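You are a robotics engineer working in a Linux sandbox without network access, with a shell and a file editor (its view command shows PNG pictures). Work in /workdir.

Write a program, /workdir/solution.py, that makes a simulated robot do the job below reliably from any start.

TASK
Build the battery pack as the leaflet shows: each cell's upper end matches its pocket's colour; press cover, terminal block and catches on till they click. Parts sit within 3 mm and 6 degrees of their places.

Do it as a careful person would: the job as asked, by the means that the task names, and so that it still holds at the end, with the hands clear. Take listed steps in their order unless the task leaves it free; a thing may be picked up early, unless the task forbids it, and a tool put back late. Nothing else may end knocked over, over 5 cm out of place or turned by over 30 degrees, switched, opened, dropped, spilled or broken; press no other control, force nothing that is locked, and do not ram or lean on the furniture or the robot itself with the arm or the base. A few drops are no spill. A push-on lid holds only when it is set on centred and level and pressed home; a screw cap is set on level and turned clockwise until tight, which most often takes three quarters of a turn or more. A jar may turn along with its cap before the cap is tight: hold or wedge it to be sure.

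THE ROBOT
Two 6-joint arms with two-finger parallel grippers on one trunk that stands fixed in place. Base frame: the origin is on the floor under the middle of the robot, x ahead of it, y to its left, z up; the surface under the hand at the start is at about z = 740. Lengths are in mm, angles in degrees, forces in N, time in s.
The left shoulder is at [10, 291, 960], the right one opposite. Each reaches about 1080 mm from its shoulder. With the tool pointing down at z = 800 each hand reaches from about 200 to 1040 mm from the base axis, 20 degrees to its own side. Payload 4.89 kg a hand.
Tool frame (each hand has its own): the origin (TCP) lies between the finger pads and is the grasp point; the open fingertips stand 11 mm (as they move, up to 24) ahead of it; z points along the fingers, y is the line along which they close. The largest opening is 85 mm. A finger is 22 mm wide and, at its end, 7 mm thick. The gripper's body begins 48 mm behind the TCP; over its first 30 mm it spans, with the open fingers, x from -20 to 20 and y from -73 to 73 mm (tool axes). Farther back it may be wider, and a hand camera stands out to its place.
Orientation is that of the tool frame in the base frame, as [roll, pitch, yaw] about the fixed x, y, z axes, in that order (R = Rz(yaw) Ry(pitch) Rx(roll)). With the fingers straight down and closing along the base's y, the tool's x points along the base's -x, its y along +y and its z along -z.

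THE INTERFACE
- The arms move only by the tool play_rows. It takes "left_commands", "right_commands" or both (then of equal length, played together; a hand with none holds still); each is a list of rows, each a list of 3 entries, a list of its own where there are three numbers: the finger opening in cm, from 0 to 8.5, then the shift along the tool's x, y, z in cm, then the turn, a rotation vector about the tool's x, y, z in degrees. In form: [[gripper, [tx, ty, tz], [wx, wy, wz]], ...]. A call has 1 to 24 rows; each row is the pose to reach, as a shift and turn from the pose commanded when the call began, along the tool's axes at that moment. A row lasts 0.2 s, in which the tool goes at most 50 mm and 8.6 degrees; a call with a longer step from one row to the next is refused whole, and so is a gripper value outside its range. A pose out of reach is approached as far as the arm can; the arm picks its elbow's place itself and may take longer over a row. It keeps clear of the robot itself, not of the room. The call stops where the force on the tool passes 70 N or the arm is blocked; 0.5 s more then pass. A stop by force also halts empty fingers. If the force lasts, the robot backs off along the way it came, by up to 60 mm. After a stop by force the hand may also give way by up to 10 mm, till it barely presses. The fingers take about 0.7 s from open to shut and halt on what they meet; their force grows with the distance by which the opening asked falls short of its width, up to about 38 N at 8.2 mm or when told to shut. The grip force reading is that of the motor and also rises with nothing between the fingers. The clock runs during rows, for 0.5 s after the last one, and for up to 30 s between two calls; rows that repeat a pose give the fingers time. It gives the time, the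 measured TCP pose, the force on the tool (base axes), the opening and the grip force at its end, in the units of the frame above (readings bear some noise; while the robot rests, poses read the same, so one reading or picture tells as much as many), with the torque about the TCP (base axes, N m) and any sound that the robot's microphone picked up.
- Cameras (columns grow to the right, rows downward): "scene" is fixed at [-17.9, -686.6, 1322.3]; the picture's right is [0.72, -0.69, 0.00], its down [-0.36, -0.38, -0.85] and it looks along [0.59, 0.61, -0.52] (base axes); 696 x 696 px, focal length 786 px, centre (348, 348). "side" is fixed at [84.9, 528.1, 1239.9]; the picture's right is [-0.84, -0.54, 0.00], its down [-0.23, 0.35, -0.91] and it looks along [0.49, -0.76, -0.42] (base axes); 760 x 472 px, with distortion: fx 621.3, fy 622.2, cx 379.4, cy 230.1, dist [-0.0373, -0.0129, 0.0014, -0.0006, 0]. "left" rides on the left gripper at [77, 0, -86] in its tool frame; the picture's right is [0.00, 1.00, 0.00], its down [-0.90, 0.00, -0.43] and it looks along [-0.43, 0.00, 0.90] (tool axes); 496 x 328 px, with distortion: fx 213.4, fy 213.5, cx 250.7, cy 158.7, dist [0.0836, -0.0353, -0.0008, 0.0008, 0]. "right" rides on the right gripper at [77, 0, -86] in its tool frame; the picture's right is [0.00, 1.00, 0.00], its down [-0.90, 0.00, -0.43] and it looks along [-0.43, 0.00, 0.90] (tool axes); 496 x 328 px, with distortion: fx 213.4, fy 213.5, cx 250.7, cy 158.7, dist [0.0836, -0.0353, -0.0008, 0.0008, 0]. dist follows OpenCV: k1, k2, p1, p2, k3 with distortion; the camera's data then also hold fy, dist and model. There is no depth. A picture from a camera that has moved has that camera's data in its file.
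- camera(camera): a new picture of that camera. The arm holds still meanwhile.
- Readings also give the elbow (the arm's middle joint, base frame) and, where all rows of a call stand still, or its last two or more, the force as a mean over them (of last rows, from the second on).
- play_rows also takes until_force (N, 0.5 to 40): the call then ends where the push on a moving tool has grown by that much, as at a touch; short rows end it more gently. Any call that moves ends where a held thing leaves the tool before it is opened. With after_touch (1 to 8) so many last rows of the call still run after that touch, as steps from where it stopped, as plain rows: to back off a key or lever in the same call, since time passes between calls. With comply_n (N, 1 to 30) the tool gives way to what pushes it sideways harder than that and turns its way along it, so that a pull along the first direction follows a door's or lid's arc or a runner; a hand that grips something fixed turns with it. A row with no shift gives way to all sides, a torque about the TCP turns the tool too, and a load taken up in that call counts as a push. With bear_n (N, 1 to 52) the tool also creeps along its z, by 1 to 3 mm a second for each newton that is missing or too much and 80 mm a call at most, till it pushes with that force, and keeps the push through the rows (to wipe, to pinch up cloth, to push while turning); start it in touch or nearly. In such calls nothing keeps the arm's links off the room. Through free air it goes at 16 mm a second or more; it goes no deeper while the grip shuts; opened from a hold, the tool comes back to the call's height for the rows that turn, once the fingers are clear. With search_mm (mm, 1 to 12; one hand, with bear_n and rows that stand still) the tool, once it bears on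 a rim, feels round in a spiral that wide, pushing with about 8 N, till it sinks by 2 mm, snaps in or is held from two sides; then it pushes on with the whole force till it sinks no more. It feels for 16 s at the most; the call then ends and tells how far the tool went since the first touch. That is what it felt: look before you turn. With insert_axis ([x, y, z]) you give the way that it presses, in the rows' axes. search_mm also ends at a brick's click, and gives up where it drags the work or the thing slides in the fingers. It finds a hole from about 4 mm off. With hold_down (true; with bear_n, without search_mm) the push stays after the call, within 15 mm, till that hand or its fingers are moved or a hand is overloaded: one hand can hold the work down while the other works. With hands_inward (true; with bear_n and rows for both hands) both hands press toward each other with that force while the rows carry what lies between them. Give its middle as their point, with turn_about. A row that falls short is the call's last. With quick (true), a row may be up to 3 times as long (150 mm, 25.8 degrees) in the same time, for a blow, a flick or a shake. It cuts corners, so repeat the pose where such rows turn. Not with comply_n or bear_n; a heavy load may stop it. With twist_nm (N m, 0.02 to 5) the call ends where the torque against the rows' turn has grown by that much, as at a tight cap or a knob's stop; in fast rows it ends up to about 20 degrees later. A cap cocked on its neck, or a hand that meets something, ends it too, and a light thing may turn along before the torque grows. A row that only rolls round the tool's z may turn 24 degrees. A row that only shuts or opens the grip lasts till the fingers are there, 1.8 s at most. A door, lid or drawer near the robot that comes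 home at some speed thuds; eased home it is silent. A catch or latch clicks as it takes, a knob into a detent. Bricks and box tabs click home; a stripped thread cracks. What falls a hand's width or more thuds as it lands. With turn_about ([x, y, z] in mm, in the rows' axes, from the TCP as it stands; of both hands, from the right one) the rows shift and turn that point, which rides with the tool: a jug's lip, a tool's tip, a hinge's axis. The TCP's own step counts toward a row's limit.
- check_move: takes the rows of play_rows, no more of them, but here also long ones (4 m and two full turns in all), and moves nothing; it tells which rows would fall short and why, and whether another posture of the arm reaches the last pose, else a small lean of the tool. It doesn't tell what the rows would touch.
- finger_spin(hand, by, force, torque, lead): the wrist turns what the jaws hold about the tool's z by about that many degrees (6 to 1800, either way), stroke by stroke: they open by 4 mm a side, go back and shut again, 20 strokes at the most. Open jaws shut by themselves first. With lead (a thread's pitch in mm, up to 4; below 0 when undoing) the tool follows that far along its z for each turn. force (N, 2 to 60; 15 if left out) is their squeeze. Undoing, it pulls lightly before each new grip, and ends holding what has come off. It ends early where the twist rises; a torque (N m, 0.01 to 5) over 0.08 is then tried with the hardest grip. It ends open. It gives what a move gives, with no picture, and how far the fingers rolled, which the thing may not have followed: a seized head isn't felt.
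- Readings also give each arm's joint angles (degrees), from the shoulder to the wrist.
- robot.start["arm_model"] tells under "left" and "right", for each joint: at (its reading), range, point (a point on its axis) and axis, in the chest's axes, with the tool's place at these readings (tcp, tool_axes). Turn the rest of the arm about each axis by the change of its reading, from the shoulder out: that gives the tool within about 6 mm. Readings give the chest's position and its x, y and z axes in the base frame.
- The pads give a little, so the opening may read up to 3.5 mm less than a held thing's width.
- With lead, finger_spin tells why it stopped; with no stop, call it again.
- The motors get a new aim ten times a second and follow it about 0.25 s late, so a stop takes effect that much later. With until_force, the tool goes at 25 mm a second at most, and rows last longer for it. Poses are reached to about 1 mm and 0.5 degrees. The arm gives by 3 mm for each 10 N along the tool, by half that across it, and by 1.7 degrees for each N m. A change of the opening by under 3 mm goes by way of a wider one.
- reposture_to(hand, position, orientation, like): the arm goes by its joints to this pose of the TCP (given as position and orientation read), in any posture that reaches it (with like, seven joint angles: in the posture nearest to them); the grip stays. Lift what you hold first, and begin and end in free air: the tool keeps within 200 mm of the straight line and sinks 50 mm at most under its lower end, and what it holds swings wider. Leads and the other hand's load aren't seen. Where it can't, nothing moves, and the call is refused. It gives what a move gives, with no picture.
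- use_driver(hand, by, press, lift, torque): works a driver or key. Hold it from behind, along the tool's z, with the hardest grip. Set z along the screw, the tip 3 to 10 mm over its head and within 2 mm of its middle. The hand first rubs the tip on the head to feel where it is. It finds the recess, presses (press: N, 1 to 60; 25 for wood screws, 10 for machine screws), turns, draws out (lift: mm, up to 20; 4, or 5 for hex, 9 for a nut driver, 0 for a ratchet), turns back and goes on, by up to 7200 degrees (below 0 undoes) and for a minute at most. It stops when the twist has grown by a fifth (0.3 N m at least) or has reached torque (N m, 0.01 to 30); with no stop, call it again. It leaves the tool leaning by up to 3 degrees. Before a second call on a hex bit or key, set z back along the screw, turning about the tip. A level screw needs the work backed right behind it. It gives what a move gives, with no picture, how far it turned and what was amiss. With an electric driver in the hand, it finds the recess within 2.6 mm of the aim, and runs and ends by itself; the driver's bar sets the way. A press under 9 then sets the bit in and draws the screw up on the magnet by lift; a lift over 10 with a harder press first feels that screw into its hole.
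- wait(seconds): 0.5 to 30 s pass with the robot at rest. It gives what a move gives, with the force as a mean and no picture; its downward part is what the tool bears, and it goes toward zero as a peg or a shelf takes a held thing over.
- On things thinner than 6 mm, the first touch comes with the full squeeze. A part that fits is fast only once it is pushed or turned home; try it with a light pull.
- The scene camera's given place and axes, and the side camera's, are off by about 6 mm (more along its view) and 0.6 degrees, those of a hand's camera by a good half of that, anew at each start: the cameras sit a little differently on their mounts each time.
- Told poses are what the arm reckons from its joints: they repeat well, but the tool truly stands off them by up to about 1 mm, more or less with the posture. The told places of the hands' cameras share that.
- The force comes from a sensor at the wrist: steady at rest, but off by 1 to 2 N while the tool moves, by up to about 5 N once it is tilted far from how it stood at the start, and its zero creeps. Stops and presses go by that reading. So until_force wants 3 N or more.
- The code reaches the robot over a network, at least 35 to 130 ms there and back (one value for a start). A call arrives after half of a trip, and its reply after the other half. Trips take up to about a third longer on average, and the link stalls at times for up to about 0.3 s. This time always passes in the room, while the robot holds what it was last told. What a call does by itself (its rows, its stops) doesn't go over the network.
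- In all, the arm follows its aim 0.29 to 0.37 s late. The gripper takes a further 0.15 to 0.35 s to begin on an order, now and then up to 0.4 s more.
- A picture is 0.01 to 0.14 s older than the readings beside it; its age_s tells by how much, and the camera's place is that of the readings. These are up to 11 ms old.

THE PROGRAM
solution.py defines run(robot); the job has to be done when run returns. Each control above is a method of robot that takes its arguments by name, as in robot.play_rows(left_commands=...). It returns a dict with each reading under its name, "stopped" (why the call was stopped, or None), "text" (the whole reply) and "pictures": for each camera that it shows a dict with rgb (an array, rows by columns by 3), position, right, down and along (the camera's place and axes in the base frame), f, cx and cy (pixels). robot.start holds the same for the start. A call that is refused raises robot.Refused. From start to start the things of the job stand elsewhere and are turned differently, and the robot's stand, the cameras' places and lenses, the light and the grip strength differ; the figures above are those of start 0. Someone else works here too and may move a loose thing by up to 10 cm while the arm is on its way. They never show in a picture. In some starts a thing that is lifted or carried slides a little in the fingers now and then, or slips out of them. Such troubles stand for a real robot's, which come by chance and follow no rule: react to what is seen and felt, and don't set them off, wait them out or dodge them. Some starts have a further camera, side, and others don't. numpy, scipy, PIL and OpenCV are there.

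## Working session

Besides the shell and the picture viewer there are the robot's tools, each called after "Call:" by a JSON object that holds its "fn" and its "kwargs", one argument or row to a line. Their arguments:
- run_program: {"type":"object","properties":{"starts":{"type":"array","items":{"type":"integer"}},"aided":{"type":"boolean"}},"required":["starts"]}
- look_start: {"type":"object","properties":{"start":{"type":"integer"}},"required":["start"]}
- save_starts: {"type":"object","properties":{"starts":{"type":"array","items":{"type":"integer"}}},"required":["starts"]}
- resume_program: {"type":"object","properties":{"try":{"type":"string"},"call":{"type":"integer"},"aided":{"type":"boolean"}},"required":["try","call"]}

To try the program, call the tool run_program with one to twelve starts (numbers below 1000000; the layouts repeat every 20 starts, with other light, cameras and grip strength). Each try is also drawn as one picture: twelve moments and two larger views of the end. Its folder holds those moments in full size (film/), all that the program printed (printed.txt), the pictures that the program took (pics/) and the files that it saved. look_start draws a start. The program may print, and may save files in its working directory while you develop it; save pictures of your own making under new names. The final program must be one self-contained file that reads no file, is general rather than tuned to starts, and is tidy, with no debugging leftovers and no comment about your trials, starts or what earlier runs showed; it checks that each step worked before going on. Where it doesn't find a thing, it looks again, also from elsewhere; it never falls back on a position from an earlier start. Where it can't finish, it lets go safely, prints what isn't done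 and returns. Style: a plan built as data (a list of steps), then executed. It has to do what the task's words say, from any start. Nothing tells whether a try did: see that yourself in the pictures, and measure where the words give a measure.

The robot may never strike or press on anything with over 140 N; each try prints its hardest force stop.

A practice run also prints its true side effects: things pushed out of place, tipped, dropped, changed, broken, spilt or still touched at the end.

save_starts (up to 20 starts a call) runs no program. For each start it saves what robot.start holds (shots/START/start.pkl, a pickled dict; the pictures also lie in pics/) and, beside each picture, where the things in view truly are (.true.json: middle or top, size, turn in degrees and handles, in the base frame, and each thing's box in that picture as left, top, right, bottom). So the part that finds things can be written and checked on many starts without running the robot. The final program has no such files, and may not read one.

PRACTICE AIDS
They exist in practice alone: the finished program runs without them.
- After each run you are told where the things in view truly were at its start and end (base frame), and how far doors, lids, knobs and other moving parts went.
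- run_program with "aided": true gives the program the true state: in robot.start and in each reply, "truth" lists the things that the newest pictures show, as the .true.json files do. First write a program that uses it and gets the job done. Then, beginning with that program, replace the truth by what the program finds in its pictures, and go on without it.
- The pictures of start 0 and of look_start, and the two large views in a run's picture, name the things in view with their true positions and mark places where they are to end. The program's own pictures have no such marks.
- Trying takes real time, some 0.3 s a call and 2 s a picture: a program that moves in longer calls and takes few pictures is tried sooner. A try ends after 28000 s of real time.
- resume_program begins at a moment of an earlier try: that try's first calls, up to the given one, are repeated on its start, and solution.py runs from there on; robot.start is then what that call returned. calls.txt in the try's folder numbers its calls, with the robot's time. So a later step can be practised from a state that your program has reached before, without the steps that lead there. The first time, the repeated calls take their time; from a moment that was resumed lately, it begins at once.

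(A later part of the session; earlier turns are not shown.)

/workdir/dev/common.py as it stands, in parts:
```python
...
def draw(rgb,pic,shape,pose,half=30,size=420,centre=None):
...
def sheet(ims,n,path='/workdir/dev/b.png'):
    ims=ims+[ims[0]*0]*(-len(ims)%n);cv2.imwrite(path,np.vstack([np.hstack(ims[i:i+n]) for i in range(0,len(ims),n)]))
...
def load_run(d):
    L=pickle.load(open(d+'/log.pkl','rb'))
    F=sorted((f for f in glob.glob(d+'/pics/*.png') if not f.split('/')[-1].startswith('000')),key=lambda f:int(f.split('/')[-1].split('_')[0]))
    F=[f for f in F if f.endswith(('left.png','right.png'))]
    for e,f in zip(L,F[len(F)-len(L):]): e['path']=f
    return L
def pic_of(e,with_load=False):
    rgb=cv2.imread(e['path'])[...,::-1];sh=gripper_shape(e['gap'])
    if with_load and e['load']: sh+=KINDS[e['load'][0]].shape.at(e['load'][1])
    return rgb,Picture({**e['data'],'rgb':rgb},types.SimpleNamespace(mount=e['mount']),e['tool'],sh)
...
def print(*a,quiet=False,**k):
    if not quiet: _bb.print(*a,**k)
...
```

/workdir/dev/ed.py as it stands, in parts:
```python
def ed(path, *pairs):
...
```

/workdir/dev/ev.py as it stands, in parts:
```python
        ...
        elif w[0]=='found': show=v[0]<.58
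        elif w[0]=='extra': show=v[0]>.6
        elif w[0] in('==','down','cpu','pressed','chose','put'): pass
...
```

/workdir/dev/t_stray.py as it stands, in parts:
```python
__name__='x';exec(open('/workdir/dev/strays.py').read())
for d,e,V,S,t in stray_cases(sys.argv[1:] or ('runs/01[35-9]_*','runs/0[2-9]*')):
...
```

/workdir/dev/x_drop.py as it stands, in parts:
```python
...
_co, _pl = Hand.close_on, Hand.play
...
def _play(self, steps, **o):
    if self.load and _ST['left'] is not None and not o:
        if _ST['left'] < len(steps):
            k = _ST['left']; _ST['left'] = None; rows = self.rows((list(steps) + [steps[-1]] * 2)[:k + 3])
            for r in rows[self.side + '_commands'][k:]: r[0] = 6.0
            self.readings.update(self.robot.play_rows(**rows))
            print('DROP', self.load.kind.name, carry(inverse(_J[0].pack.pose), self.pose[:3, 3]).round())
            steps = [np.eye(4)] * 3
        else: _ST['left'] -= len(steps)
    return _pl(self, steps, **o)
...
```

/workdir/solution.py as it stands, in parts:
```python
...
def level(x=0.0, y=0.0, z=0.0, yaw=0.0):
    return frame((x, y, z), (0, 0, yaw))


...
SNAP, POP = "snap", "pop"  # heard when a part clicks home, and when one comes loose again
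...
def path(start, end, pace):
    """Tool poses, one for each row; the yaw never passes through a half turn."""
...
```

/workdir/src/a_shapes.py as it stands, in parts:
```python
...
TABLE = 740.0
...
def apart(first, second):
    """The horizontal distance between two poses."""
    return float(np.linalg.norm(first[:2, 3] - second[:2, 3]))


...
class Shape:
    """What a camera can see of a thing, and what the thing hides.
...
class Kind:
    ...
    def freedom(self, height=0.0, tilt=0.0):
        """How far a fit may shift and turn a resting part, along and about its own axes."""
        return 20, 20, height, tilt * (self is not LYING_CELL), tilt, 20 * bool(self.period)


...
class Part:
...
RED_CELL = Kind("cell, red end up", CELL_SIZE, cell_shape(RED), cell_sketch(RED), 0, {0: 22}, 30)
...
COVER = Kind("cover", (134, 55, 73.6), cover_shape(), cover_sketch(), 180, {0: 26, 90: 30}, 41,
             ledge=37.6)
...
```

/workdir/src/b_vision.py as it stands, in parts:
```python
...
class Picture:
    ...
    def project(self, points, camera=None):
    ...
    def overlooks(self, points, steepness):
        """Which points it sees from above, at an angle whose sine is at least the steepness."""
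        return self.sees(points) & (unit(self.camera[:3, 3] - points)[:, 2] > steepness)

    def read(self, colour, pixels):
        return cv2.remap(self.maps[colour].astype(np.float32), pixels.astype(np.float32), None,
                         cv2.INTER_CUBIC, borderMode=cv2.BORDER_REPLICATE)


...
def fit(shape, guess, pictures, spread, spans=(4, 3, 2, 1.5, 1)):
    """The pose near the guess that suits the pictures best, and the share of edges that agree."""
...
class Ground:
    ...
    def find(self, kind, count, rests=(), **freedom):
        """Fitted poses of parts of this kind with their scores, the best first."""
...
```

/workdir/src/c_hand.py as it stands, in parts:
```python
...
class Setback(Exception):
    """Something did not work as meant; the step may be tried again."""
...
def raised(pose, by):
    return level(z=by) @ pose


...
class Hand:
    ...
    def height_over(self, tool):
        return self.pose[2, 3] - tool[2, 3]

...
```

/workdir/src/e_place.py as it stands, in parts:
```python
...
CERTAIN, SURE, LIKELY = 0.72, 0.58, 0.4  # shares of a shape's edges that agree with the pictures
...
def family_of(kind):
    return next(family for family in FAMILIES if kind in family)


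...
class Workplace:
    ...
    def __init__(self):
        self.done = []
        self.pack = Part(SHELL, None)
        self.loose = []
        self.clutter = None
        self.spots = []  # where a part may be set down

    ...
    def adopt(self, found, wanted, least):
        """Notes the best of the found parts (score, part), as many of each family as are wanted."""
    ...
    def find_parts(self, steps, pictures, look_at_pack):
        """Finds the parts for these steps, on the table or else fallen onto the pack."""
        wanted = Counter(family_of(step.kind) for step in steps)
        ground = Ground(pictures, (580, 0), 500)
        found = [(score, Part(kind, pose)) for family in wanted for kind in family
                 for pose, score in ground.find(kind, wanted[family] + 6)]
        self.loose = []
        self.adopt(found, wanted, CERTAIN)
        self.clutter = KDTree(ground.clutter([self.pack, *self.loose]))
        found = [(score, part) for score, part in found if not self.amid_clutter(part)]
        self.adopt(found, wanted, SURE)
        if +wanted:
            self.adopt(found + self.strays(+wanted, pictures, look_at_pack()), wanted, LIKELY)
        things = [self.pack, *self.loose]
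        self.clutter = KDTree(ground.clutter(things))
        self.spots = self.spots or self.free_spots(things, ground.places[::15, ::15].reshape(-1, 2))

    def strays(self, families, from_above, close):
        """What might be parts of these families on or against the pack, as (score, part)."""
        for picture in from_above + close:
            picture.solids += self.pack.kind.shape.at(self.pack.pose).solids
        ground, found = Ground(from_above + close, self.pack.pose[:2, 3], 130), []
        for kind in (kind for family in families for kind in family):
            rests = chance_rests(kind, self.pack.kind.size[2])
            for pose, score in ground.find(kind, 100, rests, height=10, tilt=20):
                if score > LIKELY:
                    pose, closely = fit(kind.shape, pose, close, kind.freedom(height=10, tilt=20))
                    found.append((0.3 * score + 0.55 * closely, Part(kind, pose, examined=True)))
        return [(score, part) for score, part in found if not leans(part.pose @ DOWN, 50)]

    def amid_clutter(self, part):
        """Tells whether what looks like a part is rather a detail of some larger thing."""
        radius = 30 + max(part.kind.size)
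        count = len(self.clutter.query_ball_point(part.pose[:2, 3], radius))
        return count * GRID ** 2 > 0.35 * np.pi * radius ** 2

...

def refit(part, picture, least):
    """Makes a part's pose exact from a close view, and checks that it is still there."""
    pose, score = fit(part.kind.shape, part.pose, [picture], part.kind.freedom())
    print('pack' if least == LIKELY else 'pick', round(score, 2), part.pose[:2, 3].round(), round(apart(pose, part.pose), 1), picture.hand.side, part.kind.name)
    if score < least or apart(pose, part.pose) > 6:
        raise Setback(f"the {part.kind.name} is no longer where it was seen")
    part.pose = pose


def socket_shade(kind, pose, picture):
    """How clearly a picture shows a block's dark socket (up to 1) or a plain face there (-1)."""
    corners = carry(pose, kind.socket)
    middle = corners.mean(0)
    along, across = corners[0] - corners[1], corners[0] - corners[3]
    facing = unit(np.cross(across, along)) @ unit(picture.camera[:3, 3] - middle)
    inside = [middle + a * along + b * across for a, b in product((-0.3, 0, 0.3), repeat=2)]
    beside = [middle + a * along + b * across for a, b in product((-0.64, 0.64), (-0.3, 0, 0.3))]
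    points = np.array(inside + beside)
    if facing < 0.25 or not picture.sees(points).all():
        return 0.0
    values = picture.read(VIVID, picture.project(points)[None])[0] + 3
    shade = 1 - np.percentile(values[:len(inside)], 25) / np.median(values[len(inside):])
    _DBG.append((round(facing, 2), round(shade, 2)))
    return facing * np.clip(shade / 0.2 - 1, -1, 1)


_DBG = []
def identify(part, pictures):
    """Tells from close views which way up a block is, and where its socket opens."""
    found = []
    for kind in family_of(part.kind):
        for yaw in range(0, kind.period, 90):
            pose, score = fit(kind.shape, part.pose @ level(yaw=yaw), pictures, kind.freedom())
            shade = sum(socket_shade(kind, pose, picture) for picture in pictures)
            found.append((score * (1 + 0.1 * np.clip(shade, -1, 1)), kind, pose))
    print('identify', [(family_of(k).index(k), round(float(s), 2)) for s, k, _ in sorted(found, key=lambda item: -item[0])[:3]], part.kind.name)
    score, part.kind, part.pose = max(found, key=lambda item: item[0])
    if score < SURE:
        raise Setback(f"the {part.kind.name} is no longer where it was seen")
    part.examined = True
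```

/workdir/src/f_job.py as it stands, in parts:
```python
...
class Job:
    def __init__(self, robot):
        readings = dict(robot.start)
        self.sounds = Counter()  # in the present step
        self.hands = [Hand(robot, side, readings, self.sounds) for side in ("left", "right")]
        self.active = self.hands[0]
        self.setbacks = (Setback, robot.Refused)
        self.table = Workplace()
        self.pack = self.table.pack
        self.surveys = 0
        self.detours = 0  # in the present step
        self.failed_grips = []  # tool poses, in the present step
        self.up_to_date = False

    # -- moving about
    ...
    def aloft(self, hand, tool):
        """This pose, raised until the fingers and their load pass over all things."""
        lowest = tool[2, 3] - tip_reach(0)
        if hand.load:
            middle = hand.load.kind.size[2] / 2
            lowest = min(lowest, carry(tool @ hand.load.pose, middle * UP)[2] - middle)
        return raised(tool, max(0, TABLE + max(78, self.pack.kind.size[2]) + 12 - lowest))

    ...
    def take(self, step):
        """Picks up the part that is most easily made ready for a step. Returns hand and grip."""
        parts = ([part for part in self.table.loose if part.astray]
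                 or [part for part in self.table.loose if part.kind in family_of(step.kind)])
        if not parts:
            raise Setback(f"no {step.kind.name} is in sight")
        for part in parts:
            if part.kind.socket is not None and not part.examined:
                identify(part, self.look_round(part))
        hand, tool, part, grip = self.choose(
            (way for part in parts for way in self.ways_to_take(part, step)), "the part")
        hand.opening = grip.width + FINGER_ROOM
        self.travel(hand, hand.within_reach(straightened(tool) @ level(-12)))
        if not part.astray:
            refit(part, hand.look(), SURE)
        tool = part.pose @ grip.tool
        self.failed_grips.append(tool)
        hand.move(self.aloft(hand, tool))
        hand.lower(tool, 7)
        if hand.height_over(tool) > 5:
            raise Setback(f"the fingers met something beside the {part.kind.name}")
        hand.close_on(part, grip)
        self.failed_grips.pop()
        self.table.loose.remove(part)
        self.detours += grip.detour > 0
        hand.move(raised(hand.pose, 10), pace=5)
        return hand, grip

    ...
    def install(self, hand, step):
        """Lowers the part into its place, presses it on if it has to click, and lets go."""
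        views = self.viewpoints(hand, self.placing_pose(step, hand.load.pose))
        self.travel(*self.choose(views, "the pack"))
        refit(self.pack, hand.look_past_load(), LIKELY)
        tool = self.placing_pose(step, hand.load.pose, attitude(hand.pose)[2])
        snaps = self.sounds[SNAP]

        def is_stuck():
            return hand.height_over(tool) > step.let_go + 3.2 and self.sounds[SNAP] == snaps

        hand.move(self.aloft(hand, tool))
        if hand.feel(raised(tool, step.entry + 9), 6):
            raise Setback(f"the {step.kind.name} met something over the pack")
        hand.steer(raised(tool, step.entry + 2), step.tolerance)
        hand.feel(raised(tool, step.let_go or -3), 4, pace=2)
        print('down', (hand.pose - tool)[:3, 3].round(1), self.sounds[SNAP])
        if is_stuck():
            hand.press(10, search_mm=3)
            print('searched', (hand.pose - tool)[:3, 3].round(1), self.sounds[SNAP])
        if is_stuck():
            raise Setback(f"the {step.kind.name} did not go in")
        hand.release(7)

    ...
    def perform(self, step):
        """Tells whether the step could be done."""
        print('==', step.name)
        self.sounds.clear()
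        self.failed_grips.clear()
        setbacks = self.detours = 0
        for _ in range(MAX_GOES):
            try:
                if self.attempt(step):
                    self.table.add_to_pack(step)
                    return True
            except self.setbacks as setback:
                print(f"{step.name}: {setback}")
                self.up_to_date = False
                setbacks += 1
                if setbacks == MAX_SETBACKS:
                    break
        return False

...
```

```bash
cd /workdir && cat > /tmp/e.py <<'E'
import sys;sys.path.insert(0,'/workdir/dev')
from ed import ed
ed('src/e_place.py',
('        if +wanted:','        things = ['),'''        if steps and wanted[family_of(steps[0].kind)]:
            found += self.strays(family_of(steps[0].kind), pictures, look_at_pack())
            self.adopt(found, wanted, LIKELY)
''',
'''strays(self, families, from_above, close):
        """What might be parts of these families''','''strays(self, family, from_above, close):
        """What might be parts of this family''',
'for kind in (kind for family in families for kind in family):','for kind in family:')
ed('src/f_job.py',
'''            return hand.height_over(tool) > step.let_go + 3.2 and self.sounds[SNAP] == snaps
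''','''            deep_enough = max(step.let_go + 3.2, step.entry - 10)
            return hand.height_over(tool) > deep_enough and self.sounds[SNAP] == snaps
''')
ed('dev/x_drop.py',"            steps = [np.eye(4)] * 3\n","            self.opening = 60; _pl(self, [level(z=-25)]); self.opening = 0; steps = [np.eye(4)] * 3\n")
ed('dev/ev.py',"        elif w[0]=='extra'","        elif w[0]=='stray': show='stray' not in prev\n        elif w[0]=='extra'")
E
python3 /tmp/e.py; for k in "pick" "pack" "check"; do echo $k; grep -h "^ *[0-9]* $k " runs/01[235]*/log.txt | awk '{print $3}' | sort -n | awk '$1>0.38' | head -22 | tr '\n' ' '; echo; done; ./build.sh dev && cat dev/x_drop.py >> solution.py
```

```text
pick
0.42 0.5 0.54 0.63 0.67 0.69 0.7 0.71 0.75 0.76 0.77 0.77 0.78 0.79 0.79 0.79 0.79 0.8 0.81 0.81 0.82 0.82 
pack
0.45 0.51 0.53 0.53 0.59 0.61 0.61 0.61 0.63 0.64 0.64 0.64 0.64 0.65 0.65 0.66 0.66 0.66 0.67 0.67 0.68 0.69 
check
0.69 0.71 0.75 0.76 0.77 0.77 0.78 0.79 0.79 0.79 0.79 0.79 0.82 0.82 0.82 0.82 0.82 0.82 0.83 0.83 0.83 0.84 
```

Call:
{"fn": "run_program", "kwargs": {
  "starts": [15,16,19,18,2,4],
  "aided": true
}}

```text
start 15: the program ran to its end; ended at 2059 s after 994 calls; force stops 0; side effects: none; picture: runs/016_start15/film.png
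truly, at the start (base frame, mm): battery shell middle [625.0, -13.0, 767.0], turned -178.0 degrees; battery cell middle [491.0, 74.0, 761.0], turned 163.0 degrees; battery cell middle [602.0, 256.0, 761.0], turned 58.0 degrees; battery cell middle [385.0, 326.0, 761.0], turned -47.0 degrees; battery cell middle [413.0, 31.0, 761.0], turned 18.0 degrees; battery cell middle [670.0, 109.0, 761.0], turned 102.0 degrees; battery cell middle [413.0, 93.0, 761.0], turned 48.0 degrees; battery cell middle [639.0, 173.0, 761.0], turned 91.0 degrees; battery cell middle [435.0, -48.0, 761.0], turned 35.0 degrees; battery cell middle [668.0, 249.0, 761.0], turned 114.0 degrees; battery cell middle [354.0, 129.0, 761.0], turned 110.0 degrees; link plate middle [375.0, -137.0, 747.0], turned -156.0 degrees; battery cover middle [520.0, -161.0, 777.0], turned -95.0 degrees; terminal block middle [553.0, 92.0, 747.0], turned -137.0 degrees; release catch middle [598.0, -83.0, 749.0], turned -11.0 degrees; release catch middle [510.0, -25.0, 749.0], turned 113.0 degrees
truly, at the end (base frame, mm): battery shell middle [622.0, -13.0, 767.0], turned -177.0 degrees; battery cell middle [596.0, -28.0, 765.0], turned 150.0 degrees; battery cell middle [570.0, -29.0, 765.0], turned -50.0 degrees; battery cell middle [569.0, -2.0, 765.0], turned -167.0 degrees; battery cell middle [595.0, -2.0, 765.0], turned 73.0 degrees; battery cell middle [622.0, -26.0, 765.0], turned 104.0 degrees; battery cell middle [621.0, 0.0, 765.0], turned 53.0 degrees; battery cell middle [647.0, 1.0, 765.0], turned -176.0 degrees; battery cell middle [649.0, -25.0, 765.0], turned 53.0 degrees; battery cell middle [674.0, -24.0, 765.0], turned 102.0 degrees; battery cell middle [673.0, 2.0, 765.0], turned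 126.0 degrees; link plate middle [623.0, -13.0, 794.0], turned -178.0 degrees; battery cover middle [622.0, -13.0, 805.0], turned -178.0 degrees; terminal block middle [622.0, -13.0, 842.0], turned -178.0 degrees; release catch middle [669.0, -11.0, 814.0], turned -178.0 degrees; release catch middle [575.0, -15.0, 814.0], turned -178.0 degrees

start 16: the program ran to its end; ended at 1602 s after 718 calls; force stops 0; side effects: none; picture: runs/016_start16/film.png
truly, at the start (base frame, mm): battery shell middle [502.0, 64.0, 767.0], turned -30.0 degrees; battery cell middle [616.0, 67.0, 761.0], turned 174.0 degrees; battery cell middle [595.0, 240.0, 761.0], turned 94.0 degrees; battery cell middle [332.0, 175.0, 761.0], turned -165.0 degrees; battery cell middle [603.0, 10.0, 761.0], turned 163.0 degrees; battery cell middle [521.0, 200.0, 761.0], turned 69.0 degrees; battery cell middle [575.0, 166.0, 761.0], turned -144.0 degrees; battery cell middle [378.0, 100.0, 761.0], turned 62.0 degrees; battery cell middle [664.0, -45.0, 761.0], turned 59.0 degrees; battery cell middle [393.0, 189.0, 761.0], turned 112.0 degrees; battery cell middle [319.0, -28.0, 761.0], turned 19.0 degrees; link plate middle [520.0, -143.0, 747.0], turned 93.0 degrees; battery cover middle [635.0, -198.0, 777.0], turned 74.0 degrees; terminal block middle [371.0, 6.0, 747.0], turned 141.0 degrees; release catch middle [433.0, -55.0, 749.0], turned -91.0 degrees; release catch middle [345.0, -78.0, 749.0], turned 166.0 degrees
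truly, at the end (base frame, mm): battery shell middle [501.0, 65.0, 767.0], turned -30.0 degrees; battery cell middle [531.0, 63.0, 765.0], turned 128.0 degrees; battery cell middle [462.0, 103.0, 765.0], turned 49.0 degrees; battery cell middle [516.0, 40.0, 765.0], turned 89.0 degrees; battery cell middle [450.0, 80.0, 765.0], turned 156.0 degrees; battery cell middle [507.0, 76.0, 765.0], turned 39.0 degrees; battery cell middle [485.0, 89.0, 765.0], turned -159.0 degrees; battery cell middle [553.0, 50.0, 765.0], turned 46.0 degrees; battery cell middle [539.0, 27.0, 765.0], turned 9.0 degrees; battery cell middle [472.0, 67.0, 765.0], turned 65.0 degrees; battery cell middle [494.0, 53.0, 765.0], turned -15.0 degrees; link plate middle [500.0, 65.0, 794.0], turned 151.0 degrees; battery cover middle [511.0, 152.0, 775.0], turned 28.0 degrees; terminal block middle [371.0, 6.0, 747.0], turned 141.0 degrees; release catch middle [433.0, -55.0, 749.0], turned -91.0 degrees; release catch middle [345.0, -78.0, 749.0], turned 166.0 degrees

start 19: the program ran to its end; ended at 1829 s after 873 calls; force stops 0; side effects: none; picture: runs/016_start19/film.png
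truly, at the start (base frame, mm): battery shell middle [513.0, 13.0, 767.0], turned -90.0 degrees; battery cell middle [463.0, 215.0, 761.0], turned -107.0 degrees; battery cell middle [630.0, 142.0, 761.0], turned 125.0 degrees; battery cell middle [350.0, 178.0, 761.0], turned 103.0 degrees; battery cell middle [404.0, 31.0, 761.0], turned 49.0 degrees; battery cell middle [563.0, 226.0, 761.0], turned 102.0 degrees; battery cell middle [440.0, 97.0, 761.0], turned 137.0 degrees; battery cell middle [530.0, 152.0, 761.0], turned 81.0 degrees; battery cell middle [595.0, 52.0, 761.0], turned -146.0 degrees; battery cell middle [585.0, 173.0, 761.0], turned 102.0 degrees; battery cell middle [519.0, 268.0, 761.0], turned 177.0 degrees; link plate middle [524.0, -147.0, 747.0], turned -136.0 degrees; battery cover middle [346.0, -129.0, 777.0], turned 49.0 degrees; terminal block middle [681.0, -230.0, 747.0], turned -158.0 degrees; release catch middle [623.0, -6.0, 749.0], turned -155.0 degrees; release catch middle [387.0, -27.0, 749.0], turned -13.0 degrees
truly, at the end (base frame, mm): battery shell middle [514.0, 14.0, 767.0], turned -90.0 degrees; battery cell middle [501.0, 14.0, 765.0], turned -8.0 degrees; battery cell middle [528.0, 66.0, 765.0], turned -161.0 degrees; battery cell middle [501.0, -12.0, 765.0], turned 98.0 degrees; battery cell middle [527.0, -12.0, 765.0], turned 123.0 degrees; battery cell middle [528.0, 13.0, 765.0], turned -169.0 degrees; battery cell middle [502.0, 67.0, 765.0], turned 64.0 degrees; battery cell middle [527.0, -38.0, 765.0], turned 36.0 degrees; battery cell middle [528.0, 41.0, 765.0], turned 139.0 degrees; battery cell middle [501.0, 40.0, 765.0], turned -139.0 degrees; battery cell middle [501.0, -38.0, 765.0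], turned -57.0 degrees; link plate middle [515.0, 14.0, 794.0], turned 90.0 degrees; battery cover middle [514.0, 14.0, 805.0], turned 90.0 degrees; terminal block middle [514.0, 14.0, 842.0], turned -89.0 degrees; release catch middle [514.0, -33.0, 814.0], turned -90.0 degrees; release catch middle [514.0, 61.0, 814.0], turned -90.0 degrees

start 18: the program ran to its end; ended at 1795 s after 888 calls; force stops 0; side effects: none; picture: runs/016_start18/film.png
truly, at the start (base frame, mm): battery shell middle [317.0, 334.0, 767.0], turned -111.0 degrees; battery cell middle [479.0, 39.0, 761.0], turned -28.0 degrees; battery cell middle [579.0, 201.0, 761.0], turned 125.0 degrees; battery cell middle [554.0, 280.0, 761.0], turned -103.0 degrees; battery cell middle [390.0, 180.0, 761.0], turned -87.0 degrees; battery cell middle [522.0, 236.0, 761.0], turned 121.0 degrees; battery cell middle [564.0, 156.0, 761.0], turned 13.0 degrees; battery cell middle [436.0, 237.0, 761.0], turned 55.0 degrees; battery cell middle [513.0, -33.0, 761.0], turned 75.0 degrees; battery cell middle [484.0, 350.0, 761.0], turned 78.0 degrees; battery cell middle [294.0, -101.0, 761.0], turned -6.0 degrees; link plate middle [321.0, 52.0, 747.0], turned 158.0 degrees; battery cover middle [429.0, -93.0, 777.0], turned -115.0 degrees; terminal block middle [592.0, 77.0, 747.0], turned -156.0 degrees; release catch middle [438.0, 119.0, 749.0], turned -42.0 degrees; release catch middle [330.0, 160.0, 749.0], turned -179.0 degrees
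truly, at the end (base frame, mm): battery shell middle [316.0, 333.0, 767.0], turned -110.0 degrees; battery cell middle [319.0, 303.0, 765.0], turned 27.0 degrees; battery cell middle [310.0, 279.0, 765.0], turned -150.0 degrees; battery cell middle [285.0, 288.0, 765.0], turned 88.0 degrees; battery cell middle [322.0, 386.0, 765.0], turned 0.0 degrees; battery cell middle [328.0, 328.0, 765.0], turned -169.0 degrees; battery cell middle [295.0, 312.0, 765.0], turned -62.0 degrees; battery cell middle [346.0, 377.0, 765.0], turned 110.0 degrees; battery cell middle [338.0, 352.0, 765.0], turned 160.0 degrees; battery cell middle [313.0, 362.0, 765.0], turned 113.0 degrees; battery cell middle [303.0, 338.0, 765.0], turned 56.0 degrees; link plate middle [315.0, 333.0, 794.0], turned -111.0 degrees; battery cover middle [316.0, 333.0, 805.0], turned -110.0 degrees; terminal block middle [316.0, 333.0, 842.0], turned -110.0 degrees; release catch middle [300.0, 289.0, 814.0], turned 70.0 degrees; release catch middle [332.0, 377.0, 814.0], turned -110.0 degrees

start 2: the program ran to its end; ended at 1857 s after 929 calls; force stops 0; side effects: none; picture: runs/016_start2/film.png
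truly, at the start (base frame, mm): battery shell middle [568.0, 79.0, 767.0], turned 9.0 degrees; battery cell middle [383.0, -93.0, 761.0], turned -10.0 degrees; battery cell middle [585.0, 218.0, 761.0], turned 76.0 degrees; battery cell middle [541.0, 154.0, 761.0], turned 114.0 degrees; battery cell middle [475.0, -29.0, 761.0], turned 117.0 degrees; battery cell middle [486.0, 209.0, 761.0], turned 71.0 degrees; battery cell middle [652.0, -6.0, 761.0], turned -10.0 degrees; battery cell middle [395.0, 57.0, 761.0], turned 91.0 degrees; battery cell middle [419.0, 5.0, 761.0], turned 96.0 degrees; battery cell middle [535.0, 239.0, 761.0], turned 112.0 degrees; battery cell middle [439.0, 124.0, 761.0], turned -2.0 degrees; link plate middle [452.0, -146.0, 747.0], turned -106.0 degrees; battery cover middle [574.0, -159.0, 777.0], turned -123.0 degrees; terminal block middle [560.0, -27.0, 747.0], turned -154.0 degrees; release catch middle [383.0, -184.0, 749.0], turned -155.0 degrees; release catch middle [456.0, -258.0, 749.0], turned -169.0 degrees
truly, at the end (base frame, mm): battery shell middle [564.0, 75.0, 767.0], turned 7.0 degrees; battery cell middle [592.0, 65.0, 765.0], turned 8.0 degrees; battery cell middle [511.0, 82.0, 765.0], turned 68.0 degrees; battery cell middle [514.0, 55.0, 765.0], turned 138.0 degrees; battery cell middle [536.0, 85.0, 765.0], turned 138.0 degrees; battery cell middle [614.0, 94.0, 765.0], turned 93.0 degrees; battery cell middle [618.0, 68.0, 765.0], turned -20.0 degrees; battery cell middle [562.0, 88.0, 765.0], turned 93.0 degrees; battery cell middle [588.0, 92.0, 765.0], turned 89.0 degrees; battery cell middle [540.0, 59.0, 765.0], turned -62.0 degrees; battery cell middle [566.0, 62.0, 765.0], turned 4.0 degrees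; link plate middle [564.0, 76.0, 794.0], turned -173.0 degrees; battery cover middle [564.0, 75.0, 805.0], turned -173.0 degrees; terminal block middle [564.0, 75.0, 842.0], turned 7.0 degrees; release catch middle [518.0, 69.0, 814.0], turned -173.0 degrees; release catch middle [611.0, 81.0, 814.0], turned -172.0 degrees

start 4: the program ran to its end; ended at 1809 s after 899 calls; force stops 0; side effects: none; picture: runs/016_start4/film.png
truly, at the start (base frame, mm): battery shell middle [507.0, -93.0, 767.0], turned -158.0 degrees; battery cell middle [430.0, 126.0, 761.0], turned -31.0 degrees; battery cell middle [617.0, 64.0, 761.0], turned 67.0 degrees; battery cell middle [346.0, 29.0, 761.0], turned -72.0 degrees; battery cell middle [444.0, -231.0, 761.0], turned 156.0 degrees; battery cell middle [538.0, -7.0, 761.0], turned 120.0 degrees; battery cell middle [639.0, -96.0, 761.0], turned 34.0 degrees; battery cell middle [398.0, 13.0, 761.0], turned 83.0 degrees; battery cell middle [404.0, -278.0, 761.0], turned -180.0 degrees; battery cell middle [485.0, -3.0, 761.0], turned 124.0 degrees; battery cell middle [655.0, -13.0, 761.0], turned 157.0 degrees; link plate middle [384.0, -390.0, 747.0], turned 157.0 degrees; battery cover middle [523.0, -248.0, 777.0], turned -92.0 degrees; terminal block middle [374.0, -89.0, 747.0], turned -86.0 degrees; release catch middle [620.0, -177.0, 749.0], turned 56.0 degrees; release catch middle [706.0, -338.0, 749.0], turned 156.0 degrees
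truly, at the end (base frame, mm): battery shell middle [507.0, -96.0, 767.0], turned -157.0 degrees; battery cell middle [488.0, -119.0, 765.0], turned -22.0 degrees; battery cell middle [465.0, -129.0, 765.0], turned 105.0 degrees; battery cell middle [537.0, -98.0, 765.0], turned -33.0 degrees; battery cell middle [502.0, -83.0, 765.0], turned 177.0 degrees; battery cell middle [512.0, -108.0, 765.0], turned 142.0 degrees; battery cell middle [478.0, -94.0, 765.0], turned 92.0 degrees; battery cell middle [526.0, -74.0, 765.0], turned 85.0 degrees; battery cell middle [454.0, -105.0, 765.0], turned -169.0 degrees; battery cell middle [561.0, -87.0, 765.0], turned 132.0 degrees; battery cell middle [550.0, -63.0, 765.0], turned -165.0 degrees; link plate middle [507.0, -95.0, 794.0], turned -157.0 degrees; battery cover middle [507.0, -96.0, 805.0], turned -157.0 degrees; terminal block middle [507.0, -96.0, 842.0], turned 22.0 degrees; release catch middle [551.0, -78.0, 814.0], turned 22.0 degrees; release catch middle [464.0, -114.0, 814.0], turned 22.0 degrees
```

```bash
cd /workdir; K=30 python3 dev/ev.py runs/016* | grep -v "FAKE\|is built" | sed 's/ @.*//; s/DROP \([a-z]*\).*/D:\1/' | cut -c1-100 | awk '/ D:/{printf "%s ", $2; d=1; next} {if(d)printf "| "; d=0; print}'
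```

```text
# runs/016_start15
D:cell D:cell D:cell D:cell | 579 home cover [-0.1 -0.2 -0.7] {'snap': 1, 'pop': 1}
D:terminal | 644 home terminal block [-0.1 -0.4 -1.6] {'snap': 1}
D:catch | 758 second catch: no catch is in sight
801 identify [(3, 1.02), (0, 0.93), (1, 0.57)] catch
D:catch | 856 identify [(1, 1.0), (1, 0.96), (0, 0.7)] catch on its side
D:catch | 924 identify [(2, 0.97), (2, 0.86), (2, 0.6)] catch on its side
979 home second catch [ 0.4 -0.7 -1.6] {'snap': 1, 'pop': 1}
985 home terminal block [ 0.4 -0.4 -1.8] {'snap': 1, 'pop': 1}
991 home first catch [ 0.1 -0.4 -2. ] {'snap': 1, 'pop': 1}
# runs/016_start16
D:cell | 190 extra cell, red end up 0.61 [451.  80. 740.] [0. 0.]
D:cell | 253 extra terminal block on its side 0.65 [ 260. -226.  740.] [0. 0.]
253 extra terminal block on its side 0.64 [ 260. -223.  740.] [0. 0.]
D:cell | 405 link plate: the fingers missed the link plate
D:link D:cover | 524 extra cover on its side 0.67 [535. -35. 740.] [0. 0.]
D:cover | 578 cover: no cover is in sight
620 found cover on its side 0.51 [613. 404. 740.] [0. 0.]
623 pick 0.49 [613. 404.] 4.1 left cover on its side
623 cover: the cover on its side is no longer where it was seen
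665 stray cover on its side 0.45 [597. 401. 740.] [0.11 0.44]
670 cover: the fingers met something beside the cover on its side
712 found cover on its side 0.45 [599. 447. 740.] [0. 0.]
716 pick 0.31 [599. 447.] 3.7 left cover on its side
716 cover: the cover on its side is no longer where it was seen
718 Not done: cover, terminal block, first catch, second catch
# runs/016_start18
D:cell D:cell D:cell D:link D:cover D:terminal | 646 identify [(2, 0.74), (2, 0.66), (1, 0.35)] terminal block on its side
708 searched [ 0.7 -0.  -0.7] 1
D:catch | 814 identify [(1, 0.94), (1, 0.83), (0, 0.67)] catch on its side
872 home second catch [ 0.4 -0.1 -1.3] {'snap': 1, 'pop': 1}
878 home terminal block [ 0.2  0.7 -1.2] {'snap': 1, 'pop': 1}
884 home first catch [ 0.1  0.5 -1.2] {'snap': 1, 'pop': 1}
# runs/016_start19
54 cell 1: the fingers missed the cell, blue end up
84 check 0.32 [0.3 1.6]
D:cell D:cell D:cell D:cell | 452 pack 0.55 [512.  12.] 0.8 right pack
D:cell D:cell D:terminal | 708 home terminal block [ 0.6 -0.6 -1. ] {'snap': 1}
D:catch | 819    > heard: pop
825 home first catch [-0.  -0.1 -1.3] {'snap': 2, 'pop': 1}
831 home terminal block [ 0.6  0.2 -1.4] {'snap': 2, 'pop': 1}
858 home second catch [ 0.   0.1 -1.4] {'snap': 1, 'pop': 1}
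864 home terminal block [ 0.4  0.5 -1.6] {'snap': 1, 'pop': 1}
870 home first catch [ 0.3  0.7 -1.5] {'snap': 1, 'pop': 1}
# runs/016_start2
D:cell | 138 cell 3: the fingers missed the cell, blue end up
D:cell | 291 pick 0.55 [551. 106.] 2.2 left cell, blue end up
291 cell 7: the cell, blue end up is no longer where it was seen
333 stray cell on its side 0.63 [552. 117. 753.] [-0.06  0.62]
333 stray cell on its side 0.46 [618.  84. 761.] [ 0.07 -0.59]
333 stray cell on its side 0.46 [565.  77. 761.] [ 0.06 -0.58]
D:cell D:cell | 487 cell 9: the cell on its side is no longer where it was seen
D:link | 663 home cover [ 0.3  0.5 -0.3] {'snap': 1, 'pop': 1}
D:terminal | 730 identify [(1, 0.68), (1, 0.64), (1, 0.29)] terminal block on its side
D:catch | # runs/016_start4
D:cell | 244 extra catch 0.62 [258. 493. 740.] [0. 0.]
244 extra catch upside down 0.62 [258. 493. 740.] [0. 0.]
244 extra catch on its side 0.61 [258. 493. 740.] [0. 0.]
D:cover | 379 extra terminal block on its side 0.71 [ 257. -495.  740.] [0. 0.]
379 extra terminal block on its side 0.63 [ 257. -449.  740.] [0. 0.]
379 extra terminal block on its side 0.63 [ 257. -482.  740.] [0. 0.]
D:cover D:terminal | 507 identify [(3, 0.83), (0, 0.75), (3, 0.45)] terminal block
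D:terminal | 565 identify [(3, 0.87), (0, 0.79), (3, 0.41)] terminal block
D:terminal | 639 identify [(1, 0.79), (1, 0.71), (1, 0.35)] terminal block on its side
D:catch D:catch 
```

```bash
cd /workdir && cat > dev/see.py <<'E'
exec(open('/workdir/dev/common.py').read())
ims=[]
for a in sys.argv[1:]:
    d,n,name=a.split(':');n=int(n)
    L=[e for e in load_run('runs/'+d) if e['n']<=n][-16:]
    if ',' in name: c=np.array([[*map(float,name.split(',')),755]])
    else:
        T=list({tuple(t['centre']):t for e in L for t in e['truth'] or [] if name in t['name']}.values());print(T,L[-1]['pack'][:2,3].round());c=np.array([max(T,key=lambda t:abs(np.sin(np.radians(t['tilt']))))['centre']])
    V=sorted(((np.linalg.norm((e['tool']@e['mount'])[:3,3]-c),e['n'],e) for e in L));row=[]
    for dist,_,e in V:
        r,p=pic_of(e)
        if p.overlooks(c,.5)[0] and len(row)<4: row.append(draw(r,p,Shape(RED_CELL.shape.edges[:1],RED_CELL.shape.colours[:1]),level(),(24000 if name in('cover','plate') else 12000)/dist,300,p.project(c)[0]))
    ims+=row+[row[0]*0]*(4-len(row))
sheet(ims,4)
E
python3 dev/see.py 016_start16:578:cover 016_start15:758:catch 016_start4:379:257,-495; grep -n -A3 -B6 "^ 487 cell 9" runs/016_start2/log.txt | cut -c1-140
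```

```text
[{'name': 'battery cover', 'centre': [511.0, 152.0, 775.0], 'size': [134.0, 55.0, 74.0], 'yaw': 28.0, 'tilt': 148, 'foot_top_z': [708.0, 841.0]}] [501.  65.]
[{'name': 'release catch', 'centre': [598.0, -83.0, 749.0], 'size': [16.0, 26.0, 18.0], 'yaw': -11.0, 'tilt': 0, 'foot_top_z': [740.0, 758.0]}, {'name': 'release catch', 'centre': [635.0, -13.0, 859.0], 'size': [16.0, 26.0, 18.0], 'yaw': 28.0, 'tilt': 0, 'foot_top_z': [850.0, 868.0]}, {'name': 'release catch', 'centre': [668.0, -9.0, 871.0], 'size': [16.0, 26.0, 18.0], 'yaw': -177.0, 'tilt': 1, 'foot_top_z': [862.0, 880.0]}, {'name': 'release catch', 'centre': [593.0, 176.0, 749.0], 'size': [16.0, 26.0, 18.0], 'yaw': -31.0, 'tilt': 180, 'foot_top_z': [740.0, 758.0]}, {'name': 'release catch', 'centre': [669.0, -11.0, 814.0], 'size': [16.0, 26.0, 18.0], 'yaw': -178.0, 'tilt': 0, 'foot_top_z': [805.0, 823.0]}] [621. -13.]
200- 471 chose the part 24.24 left [ 503. -100.  767.] [ 0. -0. 31.]
201- 473 pick 0.98 [ 503. -100.] 1.2 left cell on its side
202- 479 chose a free place 2.48 left [440.  10. 768.] [ -0.  -0. -27.]
203- 482 put [-0.2 -0.7  0.4] [440.  10.] 63
204- 485 chose the part 20.12 left [434.  -2. 770.] [ 27. -14.  63.]
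205- 487 pick 0.88 [440.  10.] 6.4 left cell on its side
206: 487 cell 9: the cell on its side is no longer where it was seen
207- 517 check 0.21 [-2.3 -2.4]
208- 517 found link plate 0.94 [ 451. -147.  740.] [0. 0.]
209- 517 found catch 0.84 [ 382. -184.  740.] [0. 0.]
```

View /workdir/dev/b.png

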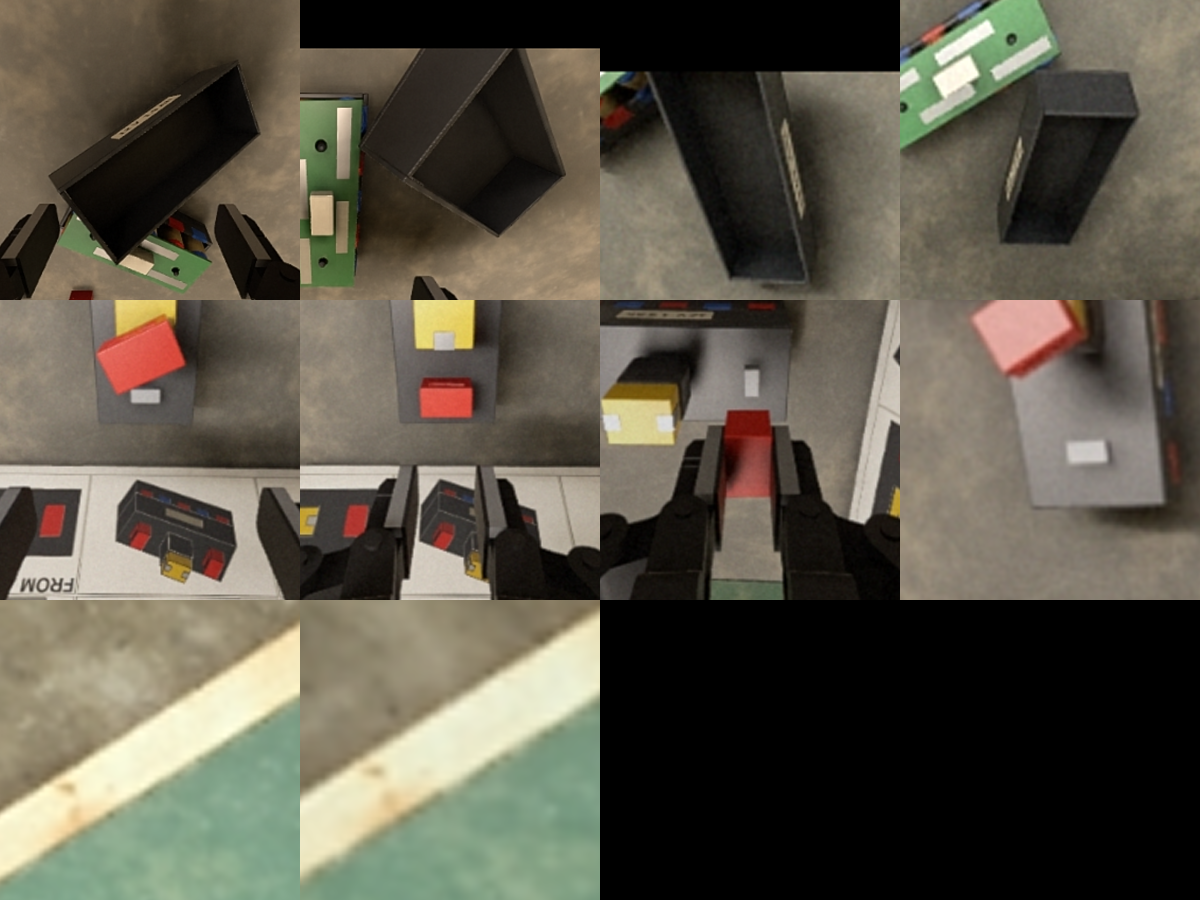

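```bash
cd /workdir && cat > /tmp/e.py <<'E'
import sys;sys.path.insert(0,'/workdir/dev')
from ed import ed
ed('src/e_place.py',
'''        self.clutter = None
''','''        self.disproved = []  # parts that a closer look did not bear out
        self.clutter = None
''',
'''        found = [(score, Part(kind, pose)) for family in wanted for kind in family
                 for pose, score in ground.find(kind, wanted[family] + 6)]
''','''        found = [(score - self.doubt(kind, pose), Part(kind, pose))
                 for family in wanted for kind in family
                 for pose, score in ground.find(kind, wanted[family] + 6)]
''',
'''        found = [(score, part) for score, part in found if not self.amid_clutter(part)]
''','''        found = [(score - 0.12 * self.amid_clutter(part), part) for score, part in found]
''',
'''    def amid_clutter(self, part):
        """Tells whether what looks like a part is rather a detail of some larger thing."""''','''    def doubt(self, kind, pose):
        return sum(0.12 for part in self.disproved
                   if part.kind in family_of(kind) and apart(part.pose, pose) < 6)

    def amid_clutter(self, part):
        """Tells whether what looks like a part may well be a detail of some larger thing."""''',
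('\n\ndef refit(','def socket_shade('),'''
    def confirm(self, part, is_there):
        if not is_there:
            self.disproved.append(part)
            raise Setback(f"the {part.kind.name} is not where it was seen")

    def refit(self, part, picture, least):
        """Makes a part's pose exact from a close view, and checks that it is still there."""
        pose, score = fit(part.kind.shape, part.pose, [picture], part.kind.freedom())
        print('pack' if least == LIKELY else 'pick', round(score, 2), part.pose[:2, 3].round(), round(apart(pose, part.pose), 1), picture.hand.side, part.kind.name)
        self.confirm(part, score > least and apart(pose, part.pose) < 10)
        part.pose = pose

    def identify(self, part, pictures):
        """Tells from close views which way up a block is, and where its socket opens."""
        found = []
        for kind in family_of(part.kind):
            for yaw in range(0, kind.period, 90):
                pose, score = fit(kind.shape, part.pose @ level(yaw=yaw), pictures, kind.freedom())
                shade = sum(socket_shade(kind, pose, picture) for picture in pictures)
                found.append((score * (1 + 0.1 * np.clip(shade, -1, 1)), kind, pose))
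        print('identify', [(family_of(k).index(k), round(float(s), 2)) for s, k, _ in sorted(found, key=lambda item: -item[0])[:3]], part.kind.name)
        score, kind, pose = max(found, key=lambda item: item[0])
        self.confirm(part, score > SURE)
        part.kind, part.pose, part.examined = kind, pose, True


''',
"    _DBG.append((round(facing, 2), round(shade, 2)))\n","",
('\n\n_DBG = []',None),'')
s=open('/workdir/src/e_place.py').read();i=s.index('\n\ndef socket_shade(')
open('/workdir/src/e_place.py','w').write(s[:i]);open('/workdir/src/b_vision.py','a').write(s[i:])
ed('src/f_job.py',
'                identify(part,','                self.table.identify(part,',
'''        if not part.astray:
            refit(part''','''        if not (part.astray and part.examined):
            self.table.refit(part''',
'        refit(self.pack','        self.table.refit(self.pack',
'''        return raised(tool, max(0, TABLE + max(78, self.pack.kind.size[2]) + 12 - lowest))''',
'''        tallest = max(COVER.size[2] + 4, self.pack.kind.size[2] + self.headroom)
        return raised(tool, max(0, TABLE + tallest + 12 - lowest))''',
'''        self.detours = 0  # in the present step
''','''        self.detours = 0  # in the present step
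        self.headroom = 0.0  # for a part that may have fallen onto the pack
''',
'setbacks = self.detours = 0','setbacks = self.detours = self.headroom = 0',
'''                self.up_to_date = False
                setbacks += 1''','''                self.up_to_date, self.headroom = False, step.kind.size[2]
                setbacks += 1''')
E
python3 /tmp/e.py && ./build.sh dev
```

```text
(no output)
```

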